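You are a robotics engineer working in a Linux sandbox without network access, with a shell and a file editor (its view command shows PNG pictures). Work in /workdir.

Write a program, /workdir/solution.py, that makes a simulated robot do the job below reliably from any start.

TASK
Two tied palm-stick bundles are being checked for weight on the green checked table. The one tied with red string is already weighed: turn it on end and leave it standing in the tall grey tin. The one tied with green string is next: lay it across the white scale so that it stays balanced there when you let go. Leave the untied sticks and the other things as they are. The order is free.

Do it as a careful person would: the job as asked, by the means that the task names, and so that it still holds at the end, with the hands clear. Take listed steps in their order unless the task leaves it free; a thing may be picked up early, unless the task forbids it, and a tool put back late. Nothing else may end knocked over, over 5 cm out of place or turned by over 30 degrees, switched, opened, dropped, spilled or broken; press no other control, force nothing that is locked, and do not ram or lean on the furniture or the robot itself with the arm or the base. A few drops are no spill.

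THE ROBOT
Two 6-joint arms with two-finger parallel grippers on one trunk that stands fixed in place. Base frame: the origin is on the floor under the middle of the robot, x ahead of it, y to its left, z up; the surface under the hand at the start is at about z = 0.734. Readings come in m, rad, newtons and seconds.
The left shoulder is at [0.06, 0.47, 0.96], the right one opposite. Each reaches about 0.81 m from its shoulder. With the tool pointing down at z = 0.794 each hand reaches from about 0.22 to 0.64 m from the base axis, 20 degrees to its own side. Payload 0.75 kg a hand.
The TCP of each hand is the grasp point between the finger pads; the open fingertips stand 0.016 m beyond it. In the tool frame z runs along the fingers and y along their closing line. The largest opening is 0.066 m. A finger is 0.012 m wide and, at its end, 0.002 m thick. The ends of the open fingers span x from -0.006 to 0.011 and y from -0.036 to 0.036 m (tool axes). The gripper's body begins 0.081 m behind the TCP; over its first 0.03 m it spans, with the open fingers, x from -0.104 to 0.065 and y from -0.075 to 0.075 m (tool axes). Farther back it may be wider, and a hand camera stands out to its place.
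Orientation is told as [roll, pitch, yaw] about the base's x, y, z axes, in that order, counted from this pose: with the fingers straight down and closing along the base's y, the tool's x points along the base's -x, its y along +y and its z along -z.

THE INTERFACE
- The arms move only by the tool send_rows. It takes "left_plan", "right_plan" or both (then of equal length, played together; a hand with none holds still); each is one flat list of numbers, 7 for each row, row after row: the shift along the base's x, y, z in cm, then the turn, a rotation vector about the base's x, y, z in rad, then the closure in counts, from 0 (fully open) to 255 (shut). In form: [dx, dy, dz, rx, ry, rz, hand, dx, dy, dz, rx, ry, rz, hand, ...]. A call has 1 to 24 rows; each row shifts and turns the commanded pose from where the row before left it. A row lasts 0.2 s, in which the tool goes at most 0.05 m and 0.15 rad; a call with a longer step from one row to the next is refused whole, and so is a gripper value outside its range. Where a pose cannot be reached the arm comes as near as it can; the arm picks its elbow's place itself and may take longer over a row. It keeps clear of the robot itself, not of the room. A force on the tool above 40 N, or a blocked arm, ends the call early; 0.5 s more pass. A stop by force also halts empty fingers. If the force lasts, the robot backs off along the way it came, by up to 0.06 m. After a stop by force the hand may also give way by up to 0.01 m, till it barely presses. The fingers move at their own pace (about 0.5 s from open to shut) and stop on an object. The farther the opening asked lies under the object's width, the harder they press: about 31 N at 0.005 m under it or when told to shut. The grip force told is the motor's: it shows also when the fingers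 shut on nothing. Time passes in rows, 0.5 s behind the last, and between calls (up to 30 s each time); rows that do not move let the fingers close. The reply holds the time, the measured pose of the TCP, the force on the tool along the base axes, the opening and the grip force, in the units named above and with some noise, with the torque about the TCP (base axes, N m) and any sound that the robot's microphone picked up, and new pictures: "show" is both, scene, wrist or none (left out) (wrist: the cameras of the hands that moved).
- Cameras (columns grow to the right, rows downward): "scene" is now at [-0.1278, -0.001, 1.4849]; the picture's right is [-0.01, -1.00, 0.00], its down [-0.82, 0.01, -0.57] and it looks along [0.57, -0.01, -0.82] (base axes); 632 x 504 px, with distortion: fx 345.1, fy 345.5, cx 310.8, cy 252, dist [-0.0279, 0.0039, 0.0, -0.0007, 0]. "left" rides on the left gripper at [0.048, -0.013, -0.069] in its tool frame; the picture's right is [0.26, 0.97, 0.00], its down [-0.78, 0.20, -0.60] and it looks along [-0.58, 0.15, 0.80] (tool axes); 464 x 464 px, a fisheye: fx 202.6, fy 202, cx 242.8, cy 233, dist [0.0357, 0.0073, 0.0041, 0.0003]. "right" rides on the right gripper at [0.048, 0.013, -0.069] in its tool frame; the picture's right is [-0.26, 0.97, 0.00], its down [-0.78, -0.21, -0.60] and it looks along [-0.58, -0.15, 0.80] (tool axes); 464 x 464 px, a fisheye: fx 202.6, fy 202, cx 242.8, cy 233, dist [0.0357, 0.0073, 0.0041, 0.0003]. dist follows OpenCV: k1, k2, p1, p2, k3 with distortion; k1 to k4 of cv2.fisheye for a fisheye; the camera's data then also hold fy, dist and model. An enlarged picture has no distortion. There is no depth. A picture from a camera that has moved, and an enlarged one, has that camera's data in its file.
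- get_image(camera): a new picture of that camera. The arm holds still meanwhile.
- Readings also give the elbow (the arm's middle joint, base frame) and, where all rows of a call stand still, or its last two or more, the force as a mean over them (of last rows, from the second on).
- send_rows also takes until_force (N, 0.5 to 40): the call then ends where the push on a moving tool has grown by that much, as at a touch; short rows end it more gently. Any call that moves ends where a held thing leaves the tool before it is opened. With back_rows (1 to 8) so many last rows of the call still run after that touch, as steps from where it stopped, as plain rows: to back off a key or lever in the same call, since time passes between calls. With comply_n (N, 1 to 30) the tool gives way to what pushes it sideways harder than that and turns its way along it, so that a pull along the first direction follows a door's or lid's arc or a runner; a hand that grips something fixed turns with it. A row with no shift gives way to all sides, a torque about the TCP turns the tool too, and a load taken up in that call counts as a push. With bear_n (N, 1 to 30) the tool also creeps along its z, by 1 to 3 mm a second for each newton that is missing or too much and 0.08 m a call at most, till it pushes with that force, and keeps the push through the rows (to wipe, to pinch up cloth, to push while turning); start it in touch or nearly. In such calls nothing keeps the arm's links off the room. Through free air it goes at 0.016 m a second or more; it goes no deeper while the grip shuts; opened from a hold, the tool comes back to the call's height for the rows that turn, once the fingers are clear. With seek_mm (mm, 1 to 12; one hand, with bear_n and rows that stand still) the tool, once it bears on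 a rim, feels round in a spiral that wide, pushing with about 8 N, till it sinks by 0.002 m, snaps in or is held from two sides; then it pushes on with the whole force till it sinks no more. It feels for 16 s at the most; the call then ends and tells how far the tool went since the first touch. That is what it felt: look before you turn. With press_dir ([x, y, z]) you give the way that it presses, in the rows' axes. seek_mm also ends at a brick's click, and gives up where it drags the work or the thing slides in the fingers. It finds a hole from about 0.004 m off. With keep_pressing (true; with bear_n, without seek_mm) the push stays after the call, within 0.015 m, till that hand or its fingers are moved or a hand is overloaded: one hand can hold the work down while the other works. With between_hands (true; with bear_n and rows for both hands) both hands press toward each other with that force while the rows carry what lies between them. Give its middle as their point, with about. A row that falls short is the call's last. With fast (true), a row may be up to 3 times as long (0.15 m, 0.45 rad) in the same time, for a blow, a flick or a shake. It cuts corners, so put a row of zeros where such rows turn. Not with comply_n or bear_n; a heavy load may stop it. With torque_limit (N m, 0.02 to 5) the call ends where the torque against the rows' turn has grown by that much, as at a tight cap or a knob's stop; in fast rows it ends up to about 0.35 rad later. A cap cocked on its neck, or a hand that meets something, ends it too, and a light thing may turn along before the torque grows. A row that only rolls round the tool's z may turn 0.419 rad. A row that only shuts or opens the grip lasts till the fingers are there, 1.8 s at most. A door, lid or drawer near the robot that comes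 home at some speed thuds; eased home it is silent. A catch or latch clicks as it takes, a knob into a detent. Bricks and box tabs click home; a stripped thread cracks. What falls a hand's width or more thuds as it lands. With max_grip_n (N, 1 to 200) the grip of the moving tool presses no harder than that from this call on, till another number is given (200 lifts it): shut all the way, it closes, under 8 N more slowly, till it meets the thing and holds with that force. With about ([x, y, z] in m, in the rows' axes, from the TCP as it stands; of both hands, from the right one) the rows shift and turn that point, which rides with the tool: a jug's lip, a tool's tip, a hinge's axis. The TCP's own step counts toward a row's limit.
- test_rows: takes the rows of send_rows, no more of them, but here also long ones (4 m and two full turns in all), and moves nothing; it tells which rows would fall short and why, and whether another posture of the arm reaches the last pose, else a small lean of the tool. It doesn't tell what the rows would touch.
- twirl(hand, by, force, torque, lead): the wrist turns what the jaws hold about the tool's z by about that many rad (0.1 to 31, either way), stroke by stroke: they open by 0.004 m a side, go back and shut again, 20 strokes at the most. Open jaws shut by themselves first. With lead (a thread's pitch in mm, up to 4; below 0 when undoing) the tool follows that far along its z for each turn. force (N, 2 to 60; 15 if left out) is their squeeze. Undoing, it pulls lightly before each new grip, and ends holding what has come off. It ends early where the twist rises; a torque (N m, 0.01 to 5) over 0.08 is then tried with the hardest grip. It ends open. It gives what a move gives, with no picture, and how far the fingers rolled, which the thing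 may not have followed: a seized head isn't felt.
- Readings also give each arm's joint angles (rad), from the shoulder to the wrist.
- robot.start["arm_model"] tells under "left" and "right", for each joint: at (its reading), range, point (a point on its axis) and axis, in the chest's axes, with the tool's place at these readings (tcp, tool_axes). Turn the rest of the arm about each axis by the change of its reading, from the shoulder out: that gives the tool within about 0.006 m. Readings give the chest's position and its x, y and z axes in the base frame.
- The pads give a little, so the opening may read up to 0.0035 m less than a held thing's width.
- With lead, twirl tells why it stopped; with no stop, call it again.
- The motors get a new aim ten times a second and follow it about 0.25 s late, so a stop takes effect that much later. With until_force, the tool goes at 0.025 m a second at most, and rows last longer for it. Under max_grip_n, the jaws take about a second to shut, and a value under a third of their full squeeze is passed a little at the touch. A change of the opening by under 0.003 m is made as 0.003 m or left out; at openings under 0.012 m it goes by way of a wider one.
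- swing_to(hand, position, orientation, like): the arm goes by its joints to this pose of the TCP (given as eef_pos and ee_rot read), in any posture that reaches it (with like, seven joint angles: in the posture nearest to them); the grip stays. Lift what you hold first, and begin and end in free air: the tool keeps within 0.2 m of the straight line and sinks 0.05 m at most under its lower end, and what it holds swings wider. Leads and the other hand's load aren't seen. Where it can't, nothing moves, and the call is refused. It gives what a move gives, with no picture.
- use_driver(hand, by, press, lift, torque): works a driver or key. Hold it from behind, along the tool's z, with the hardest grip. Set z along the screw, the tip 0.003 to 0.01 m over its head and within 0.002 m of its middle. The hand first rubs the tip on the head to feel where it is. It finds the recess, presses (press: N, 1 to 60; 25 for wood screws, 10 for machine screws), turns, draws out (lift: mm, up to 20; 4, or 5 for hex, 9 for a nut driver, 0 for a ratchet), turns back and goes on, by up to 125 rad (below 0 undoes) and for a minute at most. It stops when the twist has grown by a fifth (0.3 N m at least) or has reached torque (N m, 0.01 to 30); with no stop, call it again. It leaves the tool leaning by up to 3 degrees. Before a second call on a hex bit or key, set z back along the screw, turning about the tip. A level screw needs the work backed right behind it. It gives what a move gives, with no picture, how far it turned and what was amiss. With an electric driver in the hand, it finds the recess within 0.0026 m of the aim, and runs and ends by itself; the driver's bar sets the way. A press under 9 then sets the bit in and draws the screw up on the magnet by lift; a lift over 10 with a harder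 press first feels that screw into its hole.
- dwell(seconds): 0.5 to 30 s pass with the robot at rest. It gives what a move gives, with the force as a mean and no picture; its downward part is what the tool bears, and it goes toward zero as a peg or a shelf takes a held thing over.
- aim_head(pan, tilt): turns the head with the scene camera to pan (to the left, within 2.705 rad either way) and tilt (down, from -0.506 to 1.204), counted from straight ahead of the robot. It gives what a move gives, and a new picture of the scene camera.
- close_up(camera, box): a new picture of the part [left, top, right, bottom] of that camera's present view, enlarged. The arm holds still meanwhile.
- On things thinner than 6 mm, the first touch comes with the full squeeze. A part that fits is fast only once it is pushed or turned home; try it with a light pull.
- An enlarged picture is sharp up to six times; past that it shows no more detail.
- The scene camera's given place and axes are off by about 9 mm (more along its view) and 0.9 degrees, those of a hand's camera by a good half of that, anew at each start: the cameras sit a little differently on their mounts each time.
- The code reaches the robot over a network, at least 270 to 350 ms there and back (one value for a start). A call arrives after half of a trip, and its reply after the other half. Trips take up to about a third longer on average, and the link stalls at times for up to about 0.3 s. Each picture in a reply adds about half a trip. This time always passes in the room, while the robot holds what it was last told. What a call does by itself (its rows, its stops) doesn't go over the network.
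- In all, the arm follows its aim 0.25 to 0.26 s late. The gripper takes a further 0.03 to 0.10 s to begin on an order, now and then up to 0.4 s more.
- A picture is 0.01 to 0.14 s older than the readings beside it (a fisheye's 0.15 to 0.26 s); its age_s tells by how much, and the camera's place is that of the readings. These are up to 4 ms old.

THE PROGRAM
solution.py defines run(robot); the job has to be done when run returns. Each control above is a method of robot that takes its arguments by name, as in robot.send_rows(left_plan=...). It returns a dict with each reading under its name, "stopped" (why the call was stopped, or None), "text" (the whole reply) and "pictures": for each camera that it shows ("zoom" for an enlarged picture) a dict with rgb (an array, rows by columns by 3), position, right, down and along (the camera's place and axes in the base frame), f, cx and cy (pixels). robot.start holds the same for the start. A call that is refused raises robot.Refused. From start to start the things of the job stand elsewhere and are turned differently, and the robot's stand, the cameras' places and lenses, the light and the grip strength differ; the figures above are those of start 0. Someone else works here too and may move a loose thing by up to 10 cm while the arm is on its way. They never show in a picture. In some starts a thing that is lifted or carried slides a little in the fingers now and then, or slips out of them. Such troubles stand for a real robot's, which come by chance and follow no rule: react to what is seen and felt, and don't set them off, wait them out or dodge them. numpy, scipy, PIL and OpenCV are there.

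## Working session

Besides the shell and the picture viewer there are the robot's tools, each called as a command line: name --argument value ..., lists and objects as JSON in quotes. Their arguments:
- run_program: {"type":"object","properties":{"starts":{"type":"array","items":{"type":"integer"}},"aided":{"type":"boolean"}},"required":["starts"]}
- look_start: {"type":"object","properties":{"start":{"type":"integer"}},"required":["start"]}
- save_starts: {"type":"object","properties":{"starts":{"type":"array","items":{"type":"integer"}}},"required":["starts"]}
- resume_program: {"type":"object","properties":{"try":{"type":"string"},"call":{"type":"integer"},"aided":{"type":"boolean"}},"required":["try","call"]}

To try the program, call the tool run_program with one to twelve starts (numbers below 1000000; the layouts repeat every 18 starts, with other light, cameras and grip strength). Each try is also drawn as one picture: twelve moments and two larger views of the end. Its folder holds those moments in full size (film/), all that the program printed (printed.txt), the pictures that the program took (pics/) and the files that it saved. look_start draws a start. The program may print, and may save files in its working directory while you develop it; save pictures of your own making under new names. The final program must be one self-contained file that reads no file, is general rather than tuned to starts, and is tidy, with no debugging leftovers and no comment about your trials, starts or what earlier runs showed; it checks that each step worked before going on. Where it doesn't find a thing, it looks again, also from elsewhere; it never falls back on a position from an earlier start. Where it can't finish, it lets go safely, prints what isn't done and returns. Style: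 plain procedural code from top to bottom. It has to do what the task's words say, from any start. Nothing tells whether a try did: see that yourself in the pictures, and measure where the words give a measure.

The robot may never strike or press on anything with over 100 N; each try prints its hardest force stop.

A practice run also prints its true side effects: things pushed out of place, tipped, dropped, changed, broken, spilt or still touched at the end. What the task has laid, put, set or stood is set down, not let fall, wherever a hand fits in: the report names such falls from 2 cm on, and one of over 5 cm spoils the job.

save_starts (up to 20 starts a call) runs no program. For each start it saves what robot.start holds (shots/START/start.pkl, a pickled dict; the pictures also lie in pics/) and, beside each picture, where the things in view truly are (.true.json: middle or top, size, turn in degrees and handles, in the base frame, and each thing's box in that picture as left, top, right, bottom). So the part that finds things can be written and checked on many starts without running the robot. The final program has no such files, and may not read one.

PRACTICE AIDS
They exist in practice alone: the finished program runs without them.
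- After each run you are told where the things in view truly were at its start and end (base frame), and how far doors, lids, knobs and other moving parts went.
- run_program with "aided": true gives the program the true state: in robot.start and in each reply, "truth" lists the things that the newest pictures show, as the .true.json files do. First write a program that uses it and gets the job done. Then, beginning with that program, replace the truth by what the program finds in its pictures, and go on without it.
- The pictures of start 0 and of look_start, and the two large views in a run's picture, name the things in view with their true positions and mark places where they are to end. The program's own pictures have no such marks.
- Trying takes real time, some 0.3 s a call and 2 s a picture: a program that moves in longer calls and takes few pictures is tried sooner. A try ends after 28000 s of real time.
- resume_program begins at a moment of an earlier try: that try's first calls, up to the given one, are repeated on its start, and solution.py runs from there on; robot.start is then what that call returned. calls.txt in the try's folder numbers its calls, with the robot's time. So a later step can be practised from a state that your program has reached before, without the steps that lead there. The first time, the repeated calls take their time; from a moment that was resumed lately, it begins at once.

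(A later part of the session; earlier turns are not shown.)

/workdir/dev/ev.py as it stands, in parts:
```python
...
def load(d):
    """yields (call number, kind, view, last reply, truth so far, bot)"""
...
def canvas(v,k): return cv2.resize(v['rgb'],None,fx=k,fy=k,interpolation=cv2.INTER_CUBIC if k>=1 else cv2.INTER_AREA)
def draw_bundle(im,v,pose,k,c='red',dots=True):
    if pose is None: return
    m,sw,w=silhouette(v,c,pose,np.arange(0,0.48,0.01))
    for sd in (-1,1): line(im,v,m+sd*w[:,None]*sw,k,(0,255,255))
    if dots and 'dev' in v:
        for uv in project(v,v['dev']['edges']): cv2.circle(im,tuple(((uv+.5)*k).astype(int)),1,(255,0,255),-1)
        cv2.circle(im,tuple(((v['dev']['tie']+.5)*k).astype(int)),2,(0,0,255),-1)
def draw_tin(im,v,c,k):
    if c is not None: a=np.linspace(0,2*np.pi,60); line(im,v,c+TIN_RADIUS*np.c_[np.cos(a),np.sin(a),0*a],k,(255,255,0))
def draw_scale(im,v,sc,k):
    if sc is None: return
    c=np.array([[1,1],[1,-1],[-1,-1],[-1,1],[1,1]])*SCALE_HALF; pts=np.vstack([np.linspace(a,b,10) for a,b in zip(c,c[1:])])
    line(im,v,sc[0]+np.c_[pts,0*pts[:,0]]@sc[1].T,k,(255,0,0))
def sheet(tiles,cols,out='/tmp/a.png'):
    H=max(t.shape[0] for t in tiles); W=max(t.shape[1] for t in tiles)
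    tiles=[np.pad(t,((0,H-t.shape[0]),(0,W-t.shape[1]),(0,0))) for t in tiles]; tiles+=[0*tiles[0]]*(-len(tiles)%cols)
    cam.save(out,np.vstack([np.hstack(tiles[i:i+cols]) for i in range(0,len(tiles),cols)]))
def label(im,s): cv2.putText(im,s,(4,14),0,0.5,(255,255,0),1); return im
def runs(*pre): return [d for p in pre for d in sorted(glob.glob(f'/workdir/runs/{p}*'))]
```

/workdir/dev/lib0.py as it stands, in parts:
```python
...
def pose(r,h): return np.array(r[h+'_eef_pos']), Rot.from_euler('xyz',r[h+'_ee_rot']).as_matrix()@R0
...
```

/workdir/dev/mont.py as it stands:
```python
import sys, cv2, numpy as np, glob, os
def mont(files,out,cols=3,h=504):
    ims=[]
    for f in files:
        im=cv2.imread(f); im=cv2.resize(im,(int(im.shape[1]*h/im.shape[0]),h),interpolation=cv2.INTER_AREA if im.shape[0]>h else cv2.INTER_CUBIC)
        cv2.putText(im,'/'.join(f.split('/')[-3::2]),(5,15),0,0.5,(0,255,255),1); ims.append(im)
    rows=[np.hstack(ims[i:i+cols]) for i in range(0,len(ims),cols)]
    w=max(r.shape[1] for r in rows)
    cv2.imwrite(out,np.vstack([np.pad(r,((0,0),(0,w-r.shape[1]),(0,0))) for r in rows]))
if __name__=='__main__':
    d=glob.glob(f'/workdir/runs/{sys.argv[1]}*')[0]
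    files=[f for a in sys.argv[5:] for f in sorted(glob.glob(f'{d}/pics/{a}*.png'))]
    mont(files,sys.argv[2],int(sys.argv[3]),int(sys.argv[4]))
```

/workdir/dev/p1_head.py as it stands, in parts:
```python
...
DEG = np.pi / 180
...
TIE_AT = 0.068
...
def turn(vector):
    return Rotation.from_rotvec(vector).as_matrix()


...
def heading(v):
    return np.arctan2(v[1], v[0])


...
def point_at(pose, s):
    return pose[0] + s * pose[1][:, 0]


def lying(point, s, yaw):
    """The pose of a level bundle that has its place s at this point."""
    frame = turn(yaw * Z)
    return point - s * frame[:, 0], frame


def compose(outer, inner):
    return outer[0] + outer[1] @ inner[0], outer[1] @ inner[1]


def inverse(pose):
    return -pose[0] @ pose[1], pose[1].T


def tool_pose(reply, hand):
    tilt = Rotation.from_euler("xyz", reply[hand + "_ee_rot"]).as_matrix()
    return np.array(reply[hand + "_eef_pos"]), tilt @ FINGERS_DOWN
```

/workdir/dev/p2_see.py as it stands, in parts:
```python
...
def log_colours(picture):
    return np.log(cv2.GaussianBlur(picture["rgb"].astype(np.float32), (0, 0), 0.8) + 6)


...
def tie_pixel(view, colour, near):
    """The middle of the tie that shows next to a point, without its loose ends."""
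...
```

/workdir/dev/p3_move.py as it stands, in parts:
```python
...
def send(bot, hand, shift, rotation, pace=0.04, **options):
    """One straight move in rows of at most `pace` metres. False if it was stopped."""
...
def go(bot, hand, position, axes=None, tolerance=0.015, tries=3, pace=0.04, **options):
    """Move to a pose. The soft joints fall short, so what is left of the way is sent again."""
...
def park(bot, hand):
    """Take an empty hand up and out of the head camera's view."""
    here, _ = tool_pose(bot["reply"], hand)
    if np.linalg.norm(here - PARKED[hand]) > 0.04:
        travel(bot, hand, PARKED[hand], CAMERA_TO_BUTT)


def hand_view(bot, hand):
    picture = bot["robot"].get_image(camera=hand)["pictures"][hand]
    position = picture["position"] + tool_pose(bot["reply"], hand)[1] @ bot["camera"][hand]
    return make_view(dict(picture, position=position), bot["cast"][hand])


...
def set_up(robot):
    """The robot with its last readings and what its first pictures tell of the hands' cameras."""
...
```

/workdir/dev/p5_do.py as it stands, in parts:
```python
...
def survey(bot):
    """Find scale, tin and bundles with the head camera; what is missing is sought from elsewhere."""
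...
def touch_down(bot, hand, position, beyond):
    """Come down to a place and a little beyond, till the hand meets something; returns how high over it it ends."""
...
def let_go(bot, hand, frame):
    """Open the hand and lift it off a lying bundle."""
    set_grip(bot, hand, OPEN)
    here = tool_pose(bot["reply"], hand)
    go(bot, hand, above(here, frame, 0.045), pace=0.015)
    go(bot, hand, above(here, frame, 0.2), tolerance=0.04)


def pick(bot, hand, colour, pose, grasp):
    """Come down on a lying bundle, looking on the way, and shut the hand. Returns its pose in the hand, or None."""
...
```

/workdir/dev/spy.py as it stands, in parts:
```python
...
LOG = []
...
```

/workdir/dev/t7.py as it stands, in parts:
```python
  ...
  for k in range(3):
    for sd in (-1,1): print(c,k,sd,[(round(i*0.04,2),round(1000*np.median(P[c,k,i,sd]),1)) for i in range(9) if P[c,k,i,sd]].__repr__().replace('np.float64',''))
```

View /workdir/runs/006_start0/film.png

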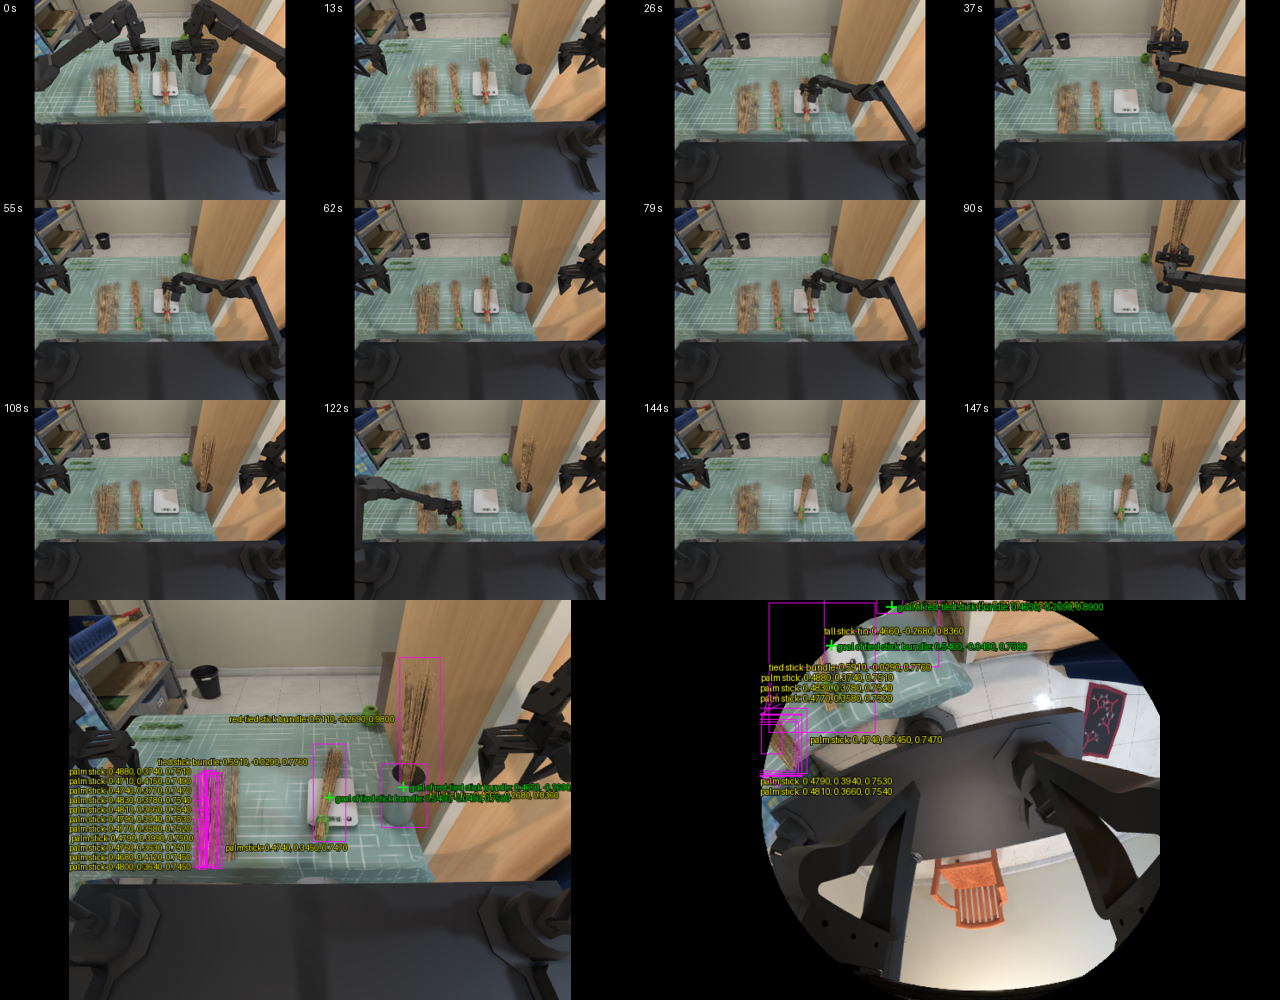

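```bash
cd /workdir; cat runs/006_start0/printed.txt; sed -e 's/array//g; s/np.float64//g; s/np.float32//g; s/  */ /g' runs/006_start0/trace.txt | cut -c1-230
```

```text
 #1 left t 3.4 to [0.266 0.224 1.118] err [ 0 -1 0] [0.6 2.1 0.1] F [ 9 -11 8] w 0.0659 q [ 0.87 -0.09 1.48 0.01 1.78 -0.7 ]
 #2 left t 6.6 to [0.25 0.38 1.12] err [1 2 6] [-0.6 2. 0.1] F [ 8 -5 6] w 0.0659 q [ 0.41 -0.45 1.78 0.02 1.83 -2.72]
 #3 right t 9.8 to [ 0.248 -0.224 1.123] err [1 4 0] [-0.7 1.8 -0.3] F [ 8 13 10] w 0.0659 q [ 0.92 -0.12 1.49 0.01 1.79 -0.65]
 #4 right t 13.1 to [ 0.23 -0.33 1.13] err [ 3 -2 3] [0.2 2. 0.1] F [8 8 8] w 0.0659 q [ 0.65 -0.41 1.73 0.02 1.84 -2.49]
#6 survey head {'scale': (([ 0.524, -0.058, 0.758]), 0), 'tin': ([ 0.4716, -0.2771, 0.9341]), 'red': (([ 0.3375, -0.0588, 0.775 ]), 2), 'green': (([0.292 , 0.1125, 0.757 ]), 10), 'standing': False} [(1.18), (0.98), 0]
#6 stand [0.2169 0.2269 0.2967]
 #7 right t 18.5 to [ 0.471 -0.07 0.994] err [-8 -9 -8] [-0.7 0.1 0.1] F [-14 -13 -5] w 0.0659 q [ 0.75 0.49 1.16 0.06 1.14 -2.4 ]
#8 sight (([ 0.5519, -0.0414, 0.7757]), (-2.6), ([-0.018 , -0.0723, 0.0006]))
 #9 right t 20.5 to [ 0.507 -0.058 0.894] err [-4 2 1] [-0.1 0.2 0.4] F [-17 -15 -1] w 0.0659 q [ 0.74 0.72 1.06 0.05 0.99 -2.35]
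#10 sight (([ 0.5472, -0.0446, 0.7758]), (-2.7), ([-0.0256, -0.0004, 0.0006]))
 #11 right t 22.2 to [ 0.528 -0.061 0.829] err [-1 -2 1] [ 0.1 -0.2 -0.2] F [-20 -15 2] w 0.0659 q [ 0.7 0.85 1.06 0.07 0.87 -2.4 ]
#12 sight (([ 0.5357, -0.0469, 0.7768]), (-4.5), ([-0.0575, -0.0319, -0.0003]))
#12 off -0.0015
 #13 STOPPED stopped in row 12 (right hand): the force on the tool changed by as much as was asked; the commanded pose now lies on the row's line, as far along as the tool got
 #13 right t 26.1 to [ 0.535 -0.05 0.784] err [ 2 -2 1] F [15 12 -1] w 0.0659 q [ 0.7 0.97 0.97 0.07 0.82 -2.39]
#15 held 0.0477 (([0.2223, 0.0026, 0.0067]), ([-0.0036, -0.0072, 0.0021, -0.0412, 0.002 , -0.0009]))
 TRUE red-tied stick bundle [0.573, -0.054, 0.775] -90.0 0 [0.755, 0.795]
 #16 right t 29.9 to [ 0.517 -0.065 0.835] err [ -1 -2 -16] F [20 16 -7] w 0.0481 q [ 0.71 0.83 1.12 0.07 0.84 -2.39]
 #17 right t 30.9 to [ 0.517 -0.065 0.835] err [-3 -2 -7] F [-2 -2 -9] w 0.0477 q [ 0.71 0.82 1.1 0.07 0.88 -2.38]
#18 follow [295.7272 418.2486] [294.396 388.2924] 0.0477
 TRUE red-tied stick bundle [0.55, -0.069, 0.812] -88.0 13 [0.74, 0.885]
#18 slid [0.2272 0.002 0.0039] [-0.0054 0.0005 0.0036 0.1504 0.0193 -0.0016]
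 #19 right t 33.4 to [ 0.457 -0.065 0.985] err [8 5 5] F [ -1 -2 -10] w 0.0477 q [ 0.78 0.56 1.03 0.03 1.21 -2.28]
 #20 right t 36.8 to [ 0.455 -0.208 1.231] err [ 5 12 16] [-2.8 0.5 2.8] F [10 14 2] w 0.0477 q [ 0.97 0.08 1.7 -1.93 1.25 -1.34]
 #21 right t 37.8 to [ 0.455 -0.208 1.231] err [ 0 -2 5] [-0.4 -0.9 0. ] F [10 13 2] w 0.0481 q [ 0.97 0.08 1.75 -1.94 1.32 -1.27]
#22 follow [317.8009 440.3891] [289.3003 417.8585] 0.0481
 TRUE red-tied stick bundle [0.479, -0.222, 1.269] -122.0 72 [1.03, 1.507]
#22 slid [0.218 0.007 0.0083] [ 0.0079 -0.0046 -0.006 0.1747 0.0513 0.0048]
#22 tin [ 0.57 -0.2264 0.9397] 0.5707618191063417
 #23 right t 40.6 to [ 0.585 -0.221 1.217] err [ -6 -10 3] [ 1.4 0.2 -0.1] F [-15 -11 -6] w 0.0477 q [ 0.7 0.35 1.5 -2.2 1.18 -1.04]
 #24 right t 41.6 to [ 0.585 -0.221 1.217] err [ 1 -2 0] [ 0.1 -0. 0. ] F [-16 -12 -4] w 0.0477 q [ 0.7 0.38 1.47 -2.22 1.17 -1.05]
#25 follow None [298.8329 442.0722] 0.0477
 TRUE red-tied stick bundle [0.602, -0.231, 1.254] -122.0 81 [1.01, 1.499]
 #26 right t 43.1 to [ 0.585 -0.223 1.207] err [1 2 6] F [3 2 5] w 0.0477 q [ 0.7 0.39 1.47 -2.22 1.18 -1.03]
 #27 right t 46.7 to [ 0.457 -0.065 0.985] err [-5 -2 -5] [-1.4 -0.4 -0.7] F [-15 -16 -7] w 0.0477 q [ 0.8 0.48 1.19 -0.01 1.09 -2.24]
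 #28 right t 49.3 to [ 0.523 -0.062 0.82 ] err [-3 -1 0] [-0.2 0.8 0.5] F [-19 -14 2] w 0.0477 q [ 0.7 0.84 1.1 0.08 0.83 -2.4 ]
 #29 STOPPED stopped in row 11 (right hand): the force on the tool changed by as much as was asked; the commanded pose now lies on the row's line, as far along as the tool got
 #29 right t 52.4 to [ 0.537 -0.052 0.785] err [-2 1 -1] F [18 17 0] w 0.0477 q [ 0.7 0.97 0.98 0.09 0.81 -2.41]
 #31 right t 55.3 to [ 0.517 -0.063 0.83 ] err [ -1 -3 -14] F [18 17 -7] w 0.0659 q [ 0.7 0.83 1.14 0.09 0.81 -2.41]
 #32 right t 57.1 to [ 0.455 -0.063 0.985] err [ 7 1 -2] F [-1 -2 -9] w 0.0659 q [ 0.78 0.53 1.09 0.04 1.16 -2.29]
 #33 right t 59.9 to [ 0.23 -0.33 1.13] err [ 1 7 27] [ 2.2 -1.5 0.2] F [6 8 9] w 0.0659 q [ 0.7 -0.42 1.66 0.01 1.86 -2.44]
 #34 right t 60.9 to [ 0.23 -0.33 1.13] err [-2 -2 2] [-0.3 0.3 -0.2] F [7 8 9] w 0.0659 q [ 0.69 -0.43 1.75 -0. 1.83 -2.45]
#36 survey head {'scale': (([ 0.524, -0.058, 0.758]), 0), 'tin': ([ 0.4716, -0.2771, 0.934 ]), 'red': (([ 0.3334, -0.0597, 0.775 ]), 0), 'green': (([0.292 , 0.1125, 0.757 ]), 10), 'standing': False} [(1.15), (0.98), 0]
#36 stand [0.2235 0.2269 0.2922]
 #37 right t 66.5 to [ 0.473 -0.076 0.994] err [-4 -9 -6] [-1.1 0.1 -0.3] F [-14 -14 -4] w 0.0659 q [ 0.74 0.49 1.15 0.04 1.16 -2.38]
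#38 sight (([ 0.5582, -0.0446, 0.7757]), (-3.0), ([-0.0192, -0.0525, 0.0005]))
 #39 right t 68.5 to [ 0.513 -0.061 0.894] err [-1 2 -2] [ 0. -0.1 0.3] F [-19 -15 -2] w 0.0659 q [ 0.72 0.74 1.04 0.05 1. -2.36]
#40 sight (([ 0.5518, -0.0483, 0.7761]), (-3.2), ([-0.0355, -0.0036, 0.0004]))
 #41 right t 70.2 to [ 0.533 -0.065 0.829] err [-2 0 0] [ 0.1 -0. -0. ] F [-20 -15 1] w 0.0659 q [ 0.69 0.86 1.04 0.07 0.88 -2.4 ]
#42 sight (([ 0.5484, -0.0511, 0.7767]), (-4.0), ([-0.0426, -0.0143, -0.0001]))
#42 off -0.0028
 #43 STOPPED stopped in row 12 (right hand): the force on the tool changed by as much as was asked; the commanded pose now lies on the row's line, as far along as the tool got
 #43 right t 74.2 to [ 0.548 -0.054 0.784] err [0 2 1] F [14 12 1] w 0.0659 q [ 0.69 1.01 0.9 0.07 0.86 -2.4 ]
#45 held 0.0496 (([0.226 , 0.0029, 0.0067]), ([-0.0026, -0.0044, 0.0026, -0.0468, -0.0083, -0.0013]))
 TRUE red-tied stick bundle [0.572, -0.055, 0.774] -90.0 0 [0.754, 0.794]
 #46 right t 78.0 to [ 0.528 -0.066 0.835] err [ -1 -3 -17] F [20 17 -7] w 0.0492 q [ 0.69 0.86 1.07 0.07 0.86 -2.4 ]
 #47 right t 79.0 to [ 0.528 -0.066 0.835] err [-2 -3 -7] F [ -3 -3 -10] w 0.0496 q [ 0.69 0.85 1.04 0.07 0.92 -2.39]
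#48 follow [296.4818 387.253 ] [295.487 388.1187] 0.0496
 TRUE red-tied stick bundle [0.549, -0.072, 0.817] -91.0 2 [0.794, 0.841]
 #49 right t 81.3 to [ 0.468 -0.066 0.985] err [ 7 10 4] F [ -2 -2 -11] w 0.0496 q [ 0.78 0.6 0.96 0.02 1.24 -2.28]
 #50 right t 84.3 to [ 0.453 -0.205 1.23 ] err [ 6 10 15] [-2.5 0.1 3.4] F [10 15 3] w 0.0496 q [ 0.99 0.06 1.63 -1.75 1.21 -1.45]
#51 follow [298.6257 392.977 ] [294.6732 389.905 ] 0.0496
 TRUE red-tied stick bundle [0.479, -0.205, 1.265] -119.0 85 [1.019, 1.51]
#51 tin [ 0.46 -0.2512 0.9297] 0.7037787841436117
 #52 right t 86.4 to [ 0.47 -0.249 1.215] err [-2 -3 3] [-0.2 -0.7 -0.6] F [10 15 1] w 0.0496 q [ 0.9 -0.01 1.81 -1.8 1.21 -1.28]
#53 follow [296.6028 393.0138] [294.9825 388.8612] 0.0496
 TRUE red-tied stick bundle [0.487, -0.263, 1.238] -123.0 85 [0.993, 1.483]
#53 slid [0.227 0.0032 0.0066] [-0.0011 -0.0004 0.0002 0.0208 0.0068 0. ]
#53 tin -0.06 [ 0.4583 -0.2503 0.9297] 0.8215627478180675 [ 0.0004 0.0036 -0.0022]
 #54 right t 88.2 to [ 0.467 -0.247 1.181] err [-3 -8 14] [ 1.7 -0.8 0.1] F [3 0 5] w 0.0496 q [ 0.9 -0.01 1.9 -1.84 1.23 -1.15]
 #55 right t 89.3 to [ 0.467 -0.247 1.181] err [-1 -1 0] [ 0.1 -0.2 0. ] F [3 0 5] w 0.0496 q [ 0.9 0.02 1.91 -1.86 1.25 -1.14]
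#56 follow [296.9194 393.0578] [295.7804 392.9679] 0.0496
 TRUE red-tied stick bundle [0.484, -0.258, 1.202] -123.0 86 [0.957, 1.447]
#56 tin -0.025 [ 0.4569 -0.251 0.9281] 0.7981579274681044 [-0.0005 -0.0002 -0.0012]
 #57 right t 91.2 to [ 0.462 -0.247 1.125] err [-1 0 1] F [4 2 5] w 0.0496 q [ 0.92 0.1 2.02 -1.9 1.32 -0.97]
#58 follow [296.2745 392.9867] [295.898 393.1898] 0.0496
 TRUE red-tied stick bundle [0.479, -0.257, 1.148] -123.0 86 [0.903, 1.393]
#58 tin 0.03 [ 0.4555 -0.252 0.932 ] 0.838135970641254 [-0.0008 -0.0009 0.0031]
 #59 right t 93.4 to [ 0.456 -0.247 1.059] err [ 0 -1 0] F [3 2 5] w 0.0496 q [ 0.93 0.22 2.11 -1.94 1.4 -0.76]
#60 follow [296.8211 392.5935] [296.0706 392.9238] 0.0496
 TRUE red-tied stick bundle [0.473, -0.257, 1.083] -123.0 86 [0.838, 1.328]
#60 tin 0.1 [ 0.455 -0.2562 0.9281] 0.9034639595427487 [-0.0009 -0.0033 -0.0045]
 #61 STOPPED stopped in row 23 (right hand): the force on the tool changed by as much as was asked; the commanded pose now lies on the row's line, as far along as the tool got
 #61 right t 99.6 to [ 0.449 -0.249 0.968] err [ 0 1 -8] F [ 2 2 -3] w 0.0496 q [ 0.94 0.5 2.15 -1.97 1.55 -0.47]
 TRUE red-tied stick bundle [0.528, -0.265, 0.98] -109.0 70 [0.743, 1.217]
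 TRUE tall stick tin [0.474, -0.269, 0.839] -98.0 5 [0.739, 0.939]
 #63 right t 103.2 to [ 0.352 -0.223 0.977] err [ 2 3 -4] F [ 5 12 -10] w 0.0659 q [ 1.24 0.42 2.24 -1.7 1.66 -0.52]
 #64 right t 106.6 to [ 0.23 -0.33 1.13] err [-4 -3 8] [-0.6 -0.6 -1.2] F [ -7 -6 -12] w 0.0659 q [ 0.7 -0.44 1.74 -0.02 1.84 -2.42]
#66 survey head {'scale': (([ 0.524, -0.058, 0.758]), 0), 'tin': ([ 0.4784, -0.2786, 0.9328]), 'red': None, 'green': (([0.292 , 0.1125, 0.757 ]), 10), 'standing': np.True_} [(1.31), (0.82), (0.73)]
#66 balance [-0.0533 0.2069 -0.001 ]
#66 lay green left [ 0.1576 0.4887 -0.2262] [-0.0056 0.0105 -0.1726]
 #67 left t 111.7 to [0.361 0.153 0.974] err [-3 5 -5] [0.8 0.4 0.3] F [-6 10 -1] w 0.0659 q [ 0.97 0.06 1.9 -0.48 0.86 -1.67]
#68 sight (([0.4569, 0.1768, 0.7563]), (7.8), ([ 0.0257, -0.0471, -0.0008]))
 #69 left t 113.6 to [0.411 0.189 0.874] err [ 1 -7 6] [-0.7 -0.6 -0.3] F [ 1 -2 6] w 0.0659 q [ 0.8 0.23 2.01 -0.6 0.48 -1.68]
 #70 left t 114.6 to [0.411 0.189 0.874] err [ 1 -1 -1] [-0. -0.1 -0. ] F [ 2 -2 5] w 0.0659 q [ 0.79 0.24 2.02 -0.6 0.48 -1.68]
#71 sight (([0.4528, 0.1698, 0.7569]), (7.3), ([ 0.0036, -0.0091, -0.0002]))
 #72 left t 116.3 to [0.433 0.182 0.809] err [-5 6 -3] [0.4 0.5 0.2] F [-8 7 6] w 0.0659 q [ 0.76 0.43 2.01 -0.82 0.33 -1.46]
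 #73 left t 117.4 to [0.433 0.182 0.809] err [ 1 0 -2] [-0.1 -0.1 -0. ] F [-8 9 3] w 0.0659 q [ 0.76 0.44 1.98 -0.82 0.33 -1.47]
#74 sight (([0.4554, 0.1622, 0.7572]), (7.1), ([-0.0095, -0.0023, 0. ]))
#74 off -0.0083
#75 off -0.0011
 #76 STOPPED stopped in row 12 (left hand): the force on the tool changed by as much as was asked; the commanded pose now lies on the row's line, as far along as the tool got
 #76 left t 122.1 to [0.455 0.164 0.764] err [-6 1 0] F [ 2 -1 0] w 0.0659 q [ 0.76 0.6 1.88 -0.95 0.3 -1.34]
#78 held 0.0429 (([0.1522, 0.0003, 0.007 ]), ([-0.0006, 0.0028, 0.0007, -0.0146, -0.0171, 0.0003]))
 TRUE tied stick bundle [0.525, 0.181, 0.759] -82.0 0 [0.74, 0.778]
 #79 left t 126.0 to [0.449 0.165 0.843] err [ -4 4 -16] F [ -1 2 -10] w 0.0429 q [ 0.76 0.44 1.87 -0.58 0.45 -1.72]
 #80 left t 127.0 to [0.449 0.165 0.843] err [ 0 -1 -1] F [ -1 0 -11] w 0.0429 q [ 0.76 0.43 1.84 -0.53 0.49 -1.78]
#81 follow [198.0572 388.5519] [198.9858 368.0458] 0.0429
 TRUE tied stick bundle [0.53, 0.178, 0.825] -84.0 10 [0.762, 0.887]
#81 slid [0.1542 0.001 0.0071] [-0.0032 -0.0006 0.0004 0.1744 -0.0265 0.0002]
#81 scale (([ 0.508, -0.014, 0.758]), (-3.0)) 0.6023222
 #82 left t 129.3 to [0.443 0.017 0.873] err [ 6 1 14] [-1.6 -0.4 0.5] F [-8 13 1] w 0.0429 q [ 0.96 0.57 1.5 -0.64 0.49 -1.84]
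#83 follow [200.3246 390.1064] [199.7939 390.9244] 0.0429
 TRUE tied stick bundle [0.532, 0.003, 0.891] -102.0 3 [0.861, 0.921]
#83 scale (([ 0.54 , -0.03 , 0.758]), (0.0)) 0.52717096
 #84 left t 131.2 to [ 0.485 -0.001 0.843] err [-3 -2 0] [ 0.1 0.1 -0.7] F [-11 16 0] w 0.0429 q [ 0.94 0.77 1.28 -0.61 0.54 -1.87]
#85 follow [200.9779 390.63 ] [200.3093 390.8511] 0.0429
 TRUE tied stick bundle [0.566, -0.015, 0.846] -100.0 2 [0.821, 0.871]
#85 scale (([ 0.54 , -0.034, 0.758]), (0.0)) 0.54407376
 #86 left t 133.1 to [ 0.495 -0.007 0.818] err [-1 0 -1] [ 0.5 -0. 0. ] F [-12 13 4] w 0.0429 q [ 0.92 0.85 1.21 -0.64 0.53 -1.85]
 #87 STOPPED stopped in row 10 (left hand): the force on the tool changed by as much as was asked; the commanded pose now lies on the row's line, as far along as the tool got
 #87 left t 136.2 to [ 0.507 -0.015 0.783] err [ 0 -1 -5] F [ 9 -11 -2] w 0.0429 q [ 0.92 0.98 1.11 -0.66 0.5 -1.83]
 #89 left t 139.1 to [ 0.491 -0.005 0.823] err [ 1 4 -14] F [ 13 -15 -9] w 0.0659 q [ 0.92 0.85 1.24 -0.64 0.52 -1.84]
 #90 left t 140.9 to [ 0.429 -0.005 0.978] err [ 5 -5 -3] F [ 1 1 -8] w 0.0659 q [ 1.03 0.55 1.21 -0.49 0.87 -2. ]
 #91 left t 144.1 to [0.25 0.38 1.12] err [ 1 -6 27] [-1.3 -1.2 0.8] F [ 0 -2 -7] w 0.0659 q [ 0.45 -0.46 1.72 0.01 1.85 -2.67]
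 #92 left t 145.2 to [0.25 0.38 1.12] err [-1 2 6] [-0.6 0.1 0.2] F [ 7 -5 9] w 0.0659 q [ 0.43 -0.47 1.8 0.01 1.81 -2.71]
#94 survey head {'scale': (([ 0.524, -0.058, 0.758]), 0), 'tin': ([ 0.4743, -0.2772, 0.9346]), 'red': None, 'green': (([ 0.3542, -0.0124, 0.775 ]), -9), 'standing': np.True_} [(1.07), (0.83), (0.73)]
#94 balance [0.0097 0.0143 0.017 ]
#94 balance [0.0097 0.0143 0.017 ]
```

```bash
cd /workdir/dev; cat > tr.sh <<'EOF'
sed -e 's/array//g; s/np.float64//g; s/np.float32//g; s/  */ /g; s/ the commanded pose now lies.*//; s/stopped in row//; s/the force on the tool changed by as much as was asked;/touch/' /workdir/runs/$1/trace.txt | cut -c1-${2:-200}
EOF
python3 mont.py 006 /tmp/a.png 4 400 015_r 018_r 022_r 025_r 045_r 060_r 081_l 085_l
```

```text
(no output)
```

View /tmp/a.png

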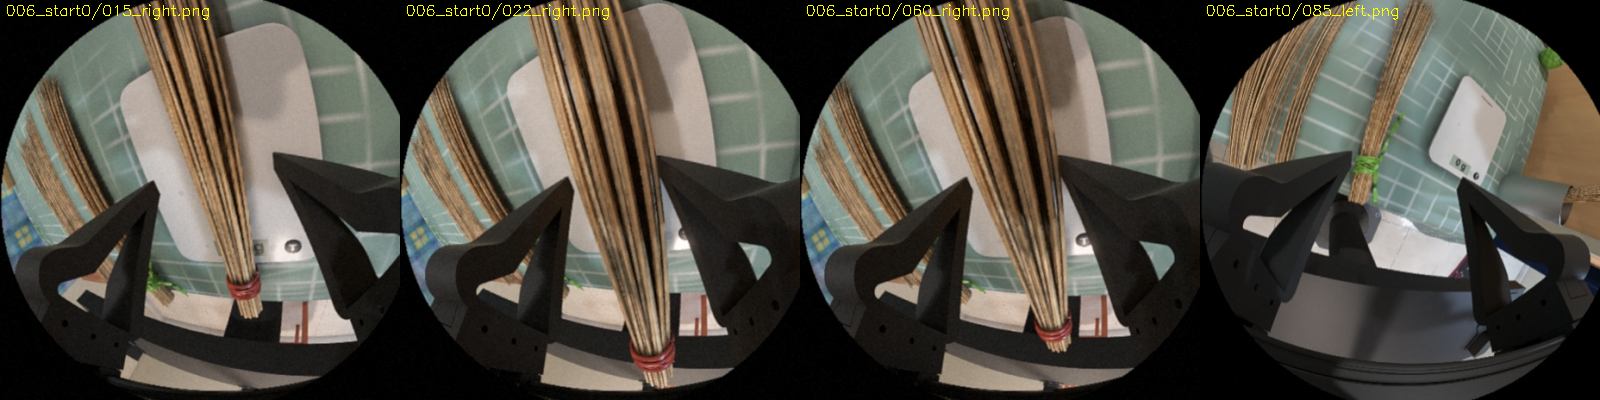

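```bash
cd /workdir/dev; cat > e4.py <<'EOF'


def run(robot):
    bot = set_up(robot)
    things = survey(bot)
    for colour, hand, name, pitch in (('red', 'right', 'red-tied stick bundle', 24), ('green', 'left', 'tied stick bundle', 24)):
        for s, roll in ((0.17, 0), (0.19, 0), (0.21, 0), (0.23, 10), (0.25, 12), (0.27, 17)):
            roll = roll if hand == 'right' else -roll
            grasp = np.array([s, pitch * DEG, roll * DEG])
            held = pick(bot, hand, colour, things[colour], grasp)
            if not held:
                print(colour, s, 'no pick'); continue
            taken = tool_pose(bot['reply'], hand); pose = compose(taken, held)
            out = []
            t = [t for t in LOG[-2][2]['truth'] if t['name'] == name][0]
            strue = 0.2415 + (taken[0] - t['centre']) @ turn((t['yaw'] + 90) * DEG * Z)[:, 0]
            row0 = tie_pixel(hand_view(bot, hand), colour, point_at(pose, TIE_AT))[1]
            go(bot, hand, taken[0] + 0.035 * Z, tolerance=0.008, pace=0.02)
            for force in (200, 16, 8, 4):
                send(bot, hand, np.zeros(3), np.zeros(3), max_grip_n=force); robot.dwell(seconds=1.0)
                tie = tie_pixel(hand_view(bot, hand), colour, point_at(compose(tool_pose(bot['reply'], hand), held), TIE_AT))
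                out.append((force, bot['reply'][hand + '_gripper_force'], None if tie is None else round(tie[1] - row0)))
                if tie is None or abs(tie[1] - row0) > 10: break
            print(colour, 'want', s, 'seen %.3f read %.3f' % (inverse(held)[0][0], strue), 'roll', roll, 'w', bot['reply'][hand + '_grip_width'], out)
            touch_down(bot, hand, taken[0], 0.012)
            send(bot, hand, np.zeros(3), np.zeros(3), max_grip_n=200)
            let_go(bot, hand, things[colour][1])
            things[colour] = lying(np.r_[point_at(pose, s)[:2], things[colour][0][2]], s, heading(pose[1][:, 0]))
        park(bot, hand)
EOF
cat p1_head.py p2_see.py p3_move.py p4_plan.py p5_do.py e4.py spy.py > ../solution.py
```

```text
(no output)
```

run_program --starts '[3]' --aided true

```text
start 3: the program ran to its end; ended at 315 s after 239 calls; force stops 0; side effects: none; picture: runs/007_start3/film.png
truly, at the start (base frame, m): red-tied stick bundle middle [0.574, -0.1, 0.775], turned -90.0 degrees; tall stick tin middle [0.508, -0.32, 0.836], turned -90.0 degrees; tied stick bundle middle [0.526, 0.125, 0.759], turned -81.0 degrees; bundle scale pan top [0.538, -0.1, 0.758], turned -90.0 degrees; raffia tail middle [0.322, 0.049, 0.749]; raffia tail middle [0.328, 0.118, 0.743]; bundle scale tare button middle [0.434, -0.155, 0.759], slid to -0.0 (shut 0.0, open 0.002); raffia tail middle [0.418, 0.063, 0.748]; bundle scale middle [0.52, -0.1, 0.749], turned -90.0 degrees
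truly, at the end (base frame, m): red-tied stick bundle middle [0.574, -0.1, 0.775], turned -90.0 degrees; tall stick tin middle [0.508, -0.32, 0.836], turned -90.0 degrees; tied stick bundle middle [0.523, 0.099, 0.759], turned -81.0 degrees; bundle scale pan top [0.538, -0.1, 0.758], turned -90.0 degrees; palm stick middle [0.479, 0.344, 0.753], turned -77.0 degrees; palm stick middle [0.478, 0.349, 0.75], turned -96.0 degrees; palm stick middle [0.471, 0.365, 0.749], turned -72.0 degrees; palm stick middle [0.468, 0.362, 0.745], turned -76.0 degrees; palm stick middle [0.477, 0.308, 0.752], turned -81.0 degrees; palm stick middle [0.481, 0.316, 0.754], turned -80.0 degrees; palm stick middle [0.483, 0.328, 0.754], turned -77.0 degrees; palm stick middle [0.474, 0.327, 0.747], turned -78.0 degrees; palm stick middle [0.484, 0.35, 0.748], turned -75.0 degrees; palm stick middle [0.476, 0.313, 0.751], turned -82.0 degrees; palm stick middle [0.488, 0.324, 0.75], turned -81.0 degrees; palm stick middle [0.494, 0.361, 0.748], turned -74.0 degrees
truly, parts that move: bundle scale tare button slides from 0 (shut) to 2 (open) mm: -0 at the start, -0 to -0 on the way, -0 at the end
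red 0.17 no pick
red 0.19 no pick
red 0.21 no pick
red 0.23 no pick
red 0.25 no pick
red 0.27 no pick
green want 0.17 seen 0.171 read 0.161 roll 0 w 0.0422 [(200, 32.9, 14)]
green want 0.19 seen 0.196 read 0.182 roll 0 w 0.0446 [(200, 32.7, 26)]
green want 0.21 seen 0.210 read 0.197 roll 0 w 0.0465 [(200, 32.1, 5), (16, 17.9, 18)]
green want 0.23 seen 0.231 read 0.217 roll -10 w 0.0502 [(200, 33.4, -2), (16, 18.2, 20)]
green want 0.25 seen 0.255 read 0.234 roll -12 w 0.0524 [(200, 32.9, -3), (16, 17.5, -2), (8, 7.6, None)]
green want 0.27 seen 0.272 read 0.253 roll -17 w 0.0 [(200, 23.7, None)]
```

```bash
cd /workdir/dev; sh tr.sh 007_start3 | sed -n 5,26p; sh tr.sh 007_start3 | grep -E "TRUE|held|touch" | cut -c1-170
cat > vw.py <<'EOF'
from ev import *
# python3 vw.py RUN COLS SCALE n1 n2 ...   (my call numbers); draws the noted poses
d=runs(sys.argv[1])[0]; want=[int(a) for a in sys.argv[4:]]; k=float(sys.argv[3])
L=pickle.load(open(d+'/log.pkl','rb')); N={}; n=0
for name,kw,r in L:
    if name=='note': N.setdefault(n,[]).append(kw)
    elif name!='start': n+=1
tiles=[]
for n,kind,v,T,bot in load(d):
    if n in want:
        im=canvas(v,k)
        for kw in N.get(n,[]):
            draw_bundle(im,v,kw.get('pose'),k); draw_tin(im,v,kw.get('tin'),k); draw_scale(im,v,kw.get('scale'),k)
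        tiles.append(label(im,'%d %s'%(n,kind)))
sheet(tiles,int(sys.argv[2]))
EOF
```

```text
#6 survey head {'scale': (([ 0.528, -0.102, 0.758]), 0), 'tin': ([ 0.5141, -0.321 , 0.9405]), 'red': (([ 0.3405, -0.1025, 0.775 ]), 2), 'green': (([0.2949, 0.0721, 0.757 ]), 10), 'standing': False} [(
 #7 right t 18.6 to [ 0.426 -0.098 0.985] err [ -9 -12 -4] [-0.5 0.7 0.5] F [-12 -15 -3] w 0.066 q [ 0.91 0.35 1.41 -0.35 1.14 -2.16]
#8 sight (([ 0.4915, -0.0746, 0.775 ]), (2.5), ([0.0009, 0.0168, 0.0002]))
 #9 right t 20.6 to [ 0.448 -0.075 0.885] err [0 3 0] [-0.2 -0. 0.1] F [-12 -16 0] w 0.066 q [ 0.91 0.6 1.33 -0.39 0.97 -2.09]
#10 sight (([ 0.4922, -0.0827, 0.7746]), (2.3), ([ 0.01 , -0.0023, 0.0002]))
 #11 right t 22.5 to [ 0.474 -0.083 0.82 ] err [ 1 3 -1] [ 0. -0.2 -0. ] F [-13 -15 4] w 0.066 q [ 0.86 0.74 1.32 -0.42 0.83 -2.08]
#12 sight (([ 0.4916, -0.0884, 0.7743]), (1.9), ([ 0.0167, -0.008 , 0.0004]))
#12 off -0.0083
#13 off -0.0016
 #14 STOPPED  5 (right hand): touch
 #14 right t 25.9 to [ 0.492 -0.088 0.775] err [-11 0 31] F [ 9 10 -3] w 0.066 q [ 0.84 0.75 1.36 -0.43 0.77 -2.07]
 #15 STOPPED  6 (right hand): touch
 #15 right t 27.9 to [ 0.492 -0.088 0.775] err [-10 -1 20] F [ 2 2 -4] w 0.066 q [ 0.84 0.77 1.36 -0.44 0.76 -2.06]
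 #17 right t 30.6 to [ 0.462 -0.09 0.839] err [ 1 0 -8] F [14 16 -8] w 0.066 q [ 0.86 0.67 1.4 -0.42 0.83 -2.07]
 #18 right t 32.5 to [ 0.4 -0.09 0.994] err [ 3 3 -3] F [ 0 -2 -10] w 0.066 q [ 0.97 0.39 1.32 -0.36 1.22 -2.13]
 #19 right t 33.8 to [ 0.446 -0.098 0.985] err [-5 -2 22] [ 1.2 -1.1 -0.1] F [-14 -16 -6] w 0.066 q [ 0.89 0.4 1.25 -0.34 1.2 -2.2 ]
 #20 right t 34.8 to [ 0.446 -0.098 0.985] err [0 2 2] [ 0.4 -0.1 0.5] F [-12 -12 -2] w 0.066 q [ 0.88 0.44 1.25 -0.34 1.18 -2.2 ]
#21 sight (([ 0.5129, -0.0753, 0.7749]), (2.7), ([0.0014, 0.0206, 0.0002]))
 #22 right t 37.0 to [ 0.469 -0.075 0.885] err [ 1 -1 -2] [-0.1 0.7 -0.2] F [-13 -15 1] w 0.066 q [ 0.87 0.65 1.26 -0.36 0.99 -2.16]
#23 sight (([ 0.5133, -0.0832, 0.7746]), (2.3), ([ 0.0093, -0.007 , 0.0003]))
 #24 right t 38.9 to [ 0.495 -0.083 0.82 ] err [-1 2 2] [ 0.4 -0.5 0.3] F [-2 0 5] w 0.066 q [ 0.83 0.77 1.26 -0.4 0.84 -2.13]
#25 sight (([ 0.5124, -0.0885, 0.7744]), (2.0), ([ 0.017 , -0.0056, 0.0005]))
 #14 STOPPED  5 (right hand): touch
 #15 STOPPED  6 (right hand): touch
 #27 STOPPED  5 (right hand): touch
 #28 STOPPED  3 (right hand): touch
 #40 STOPPED  4 (right hand): touch
 #41 STOPPED  3 (right hand): touch
 #53 STOPPED  3 (right hand): touch
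 #54 STOPPED  3 (right hand): touch
 #67 STOPPED  4 (right hand): touch
 #68 STOPPED  3 (right hand): touch
 #81 STOPPED  3 (right hand): touch
 #82 STOPPED  2 (right hand): touch
 #97 STOPPED  11 (left hand): touch
#99 held 0.0422 (([ 0.1713, -0.0006, -0.0005]), ([-0.0035, -0.0014, 0.0001, 0.0123, 0.0024, 0.0002]))
 TRUE tied stick bundle [0.525, 0.124, 0.759] -81.0 0 [0.739, 0.778]
 #106 STOPPED  3 (left hand): touch
 #107 STOPPED  3 (left hand): touch
 #120 STOPPED  12 (left hand): touch
#122 held 0.0446 (([ 0.1956, -0.0005, -0.0016]), ([-0.0103, 0.0002, 0.0017, 0.0197, -0.0085, 0.0004]))
 TRUE tied stick bundle [0.524, 0.123, 0.76] -81.0 0 [0.74, 0.781]
 #129 STOPPED  7 (left hand): touch
 #130 STOPPED  3 (left hand): touch
 #143 STOPPED  11 (left hand): touch
#145 held 0.0465 (([ 0.2105, -0.0013, -0.0007]), ([-0.0044, 0.0037, 0.0008, 0.0066, -0.0135, 0.0001]))
 TRUE tied stick bundle [0.523, 0.12, 0.759] -81.0 0 [0.74, 0.778]
 #155 STOPPED  3 (left hand): touch
 #156 STOPPED  5 (left hand): touch
 #169 STOPPED  12 (left hand): touch
#171 held 0.0499 (([ 0.2307, -0.0008, 0.0042]), ([-0.005 , -0.0002, 0.0012, 0.008 , -0.0017, 0.0003]))
 TRUE tied stick bundle [0.522, 0.12, 0.759] -81.0 0 [0.74, 0.778]
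 #181 STOPPED  6 (left hand): touch
 #182 STOPPED  10 (left hand): touch
 #195 STOPPED  12 (left hand): touch
#197 held 0.0518 (([ 0.2545, -0.0008, 0.0049]), ([-0.0073, 0.0009, 0.002 , 0.0163, -0.0058, 0.0006]))
 TRUE tied stick bundle [0.526, 0.118, 0.762] -81.0 1 [0.74, 0.783]
 #210 STOPPED  6 (left hand): touch
 #211 STOPPED  5 (left hand): touch
 #224 STOPPED  12 (left hand): touch
#226 held 0.0533 (([0.2717, 0.0002, 0.0086]), ([-0.004 , 0.0019, 0.0008, 0.0133, -0.0089, 0.0005]))
 TRUE tied stick bundle [0.524, 0.118, 0.761] -84.0 2 [0.739, 0.783]
 #228 STOPPED  2 (left hand): the held thing left the tool; the commanded pose is now the measured one
 #232 STOPPED  3 (left hand): touch
 #233 STOPPED  4 (left hand): touch
```

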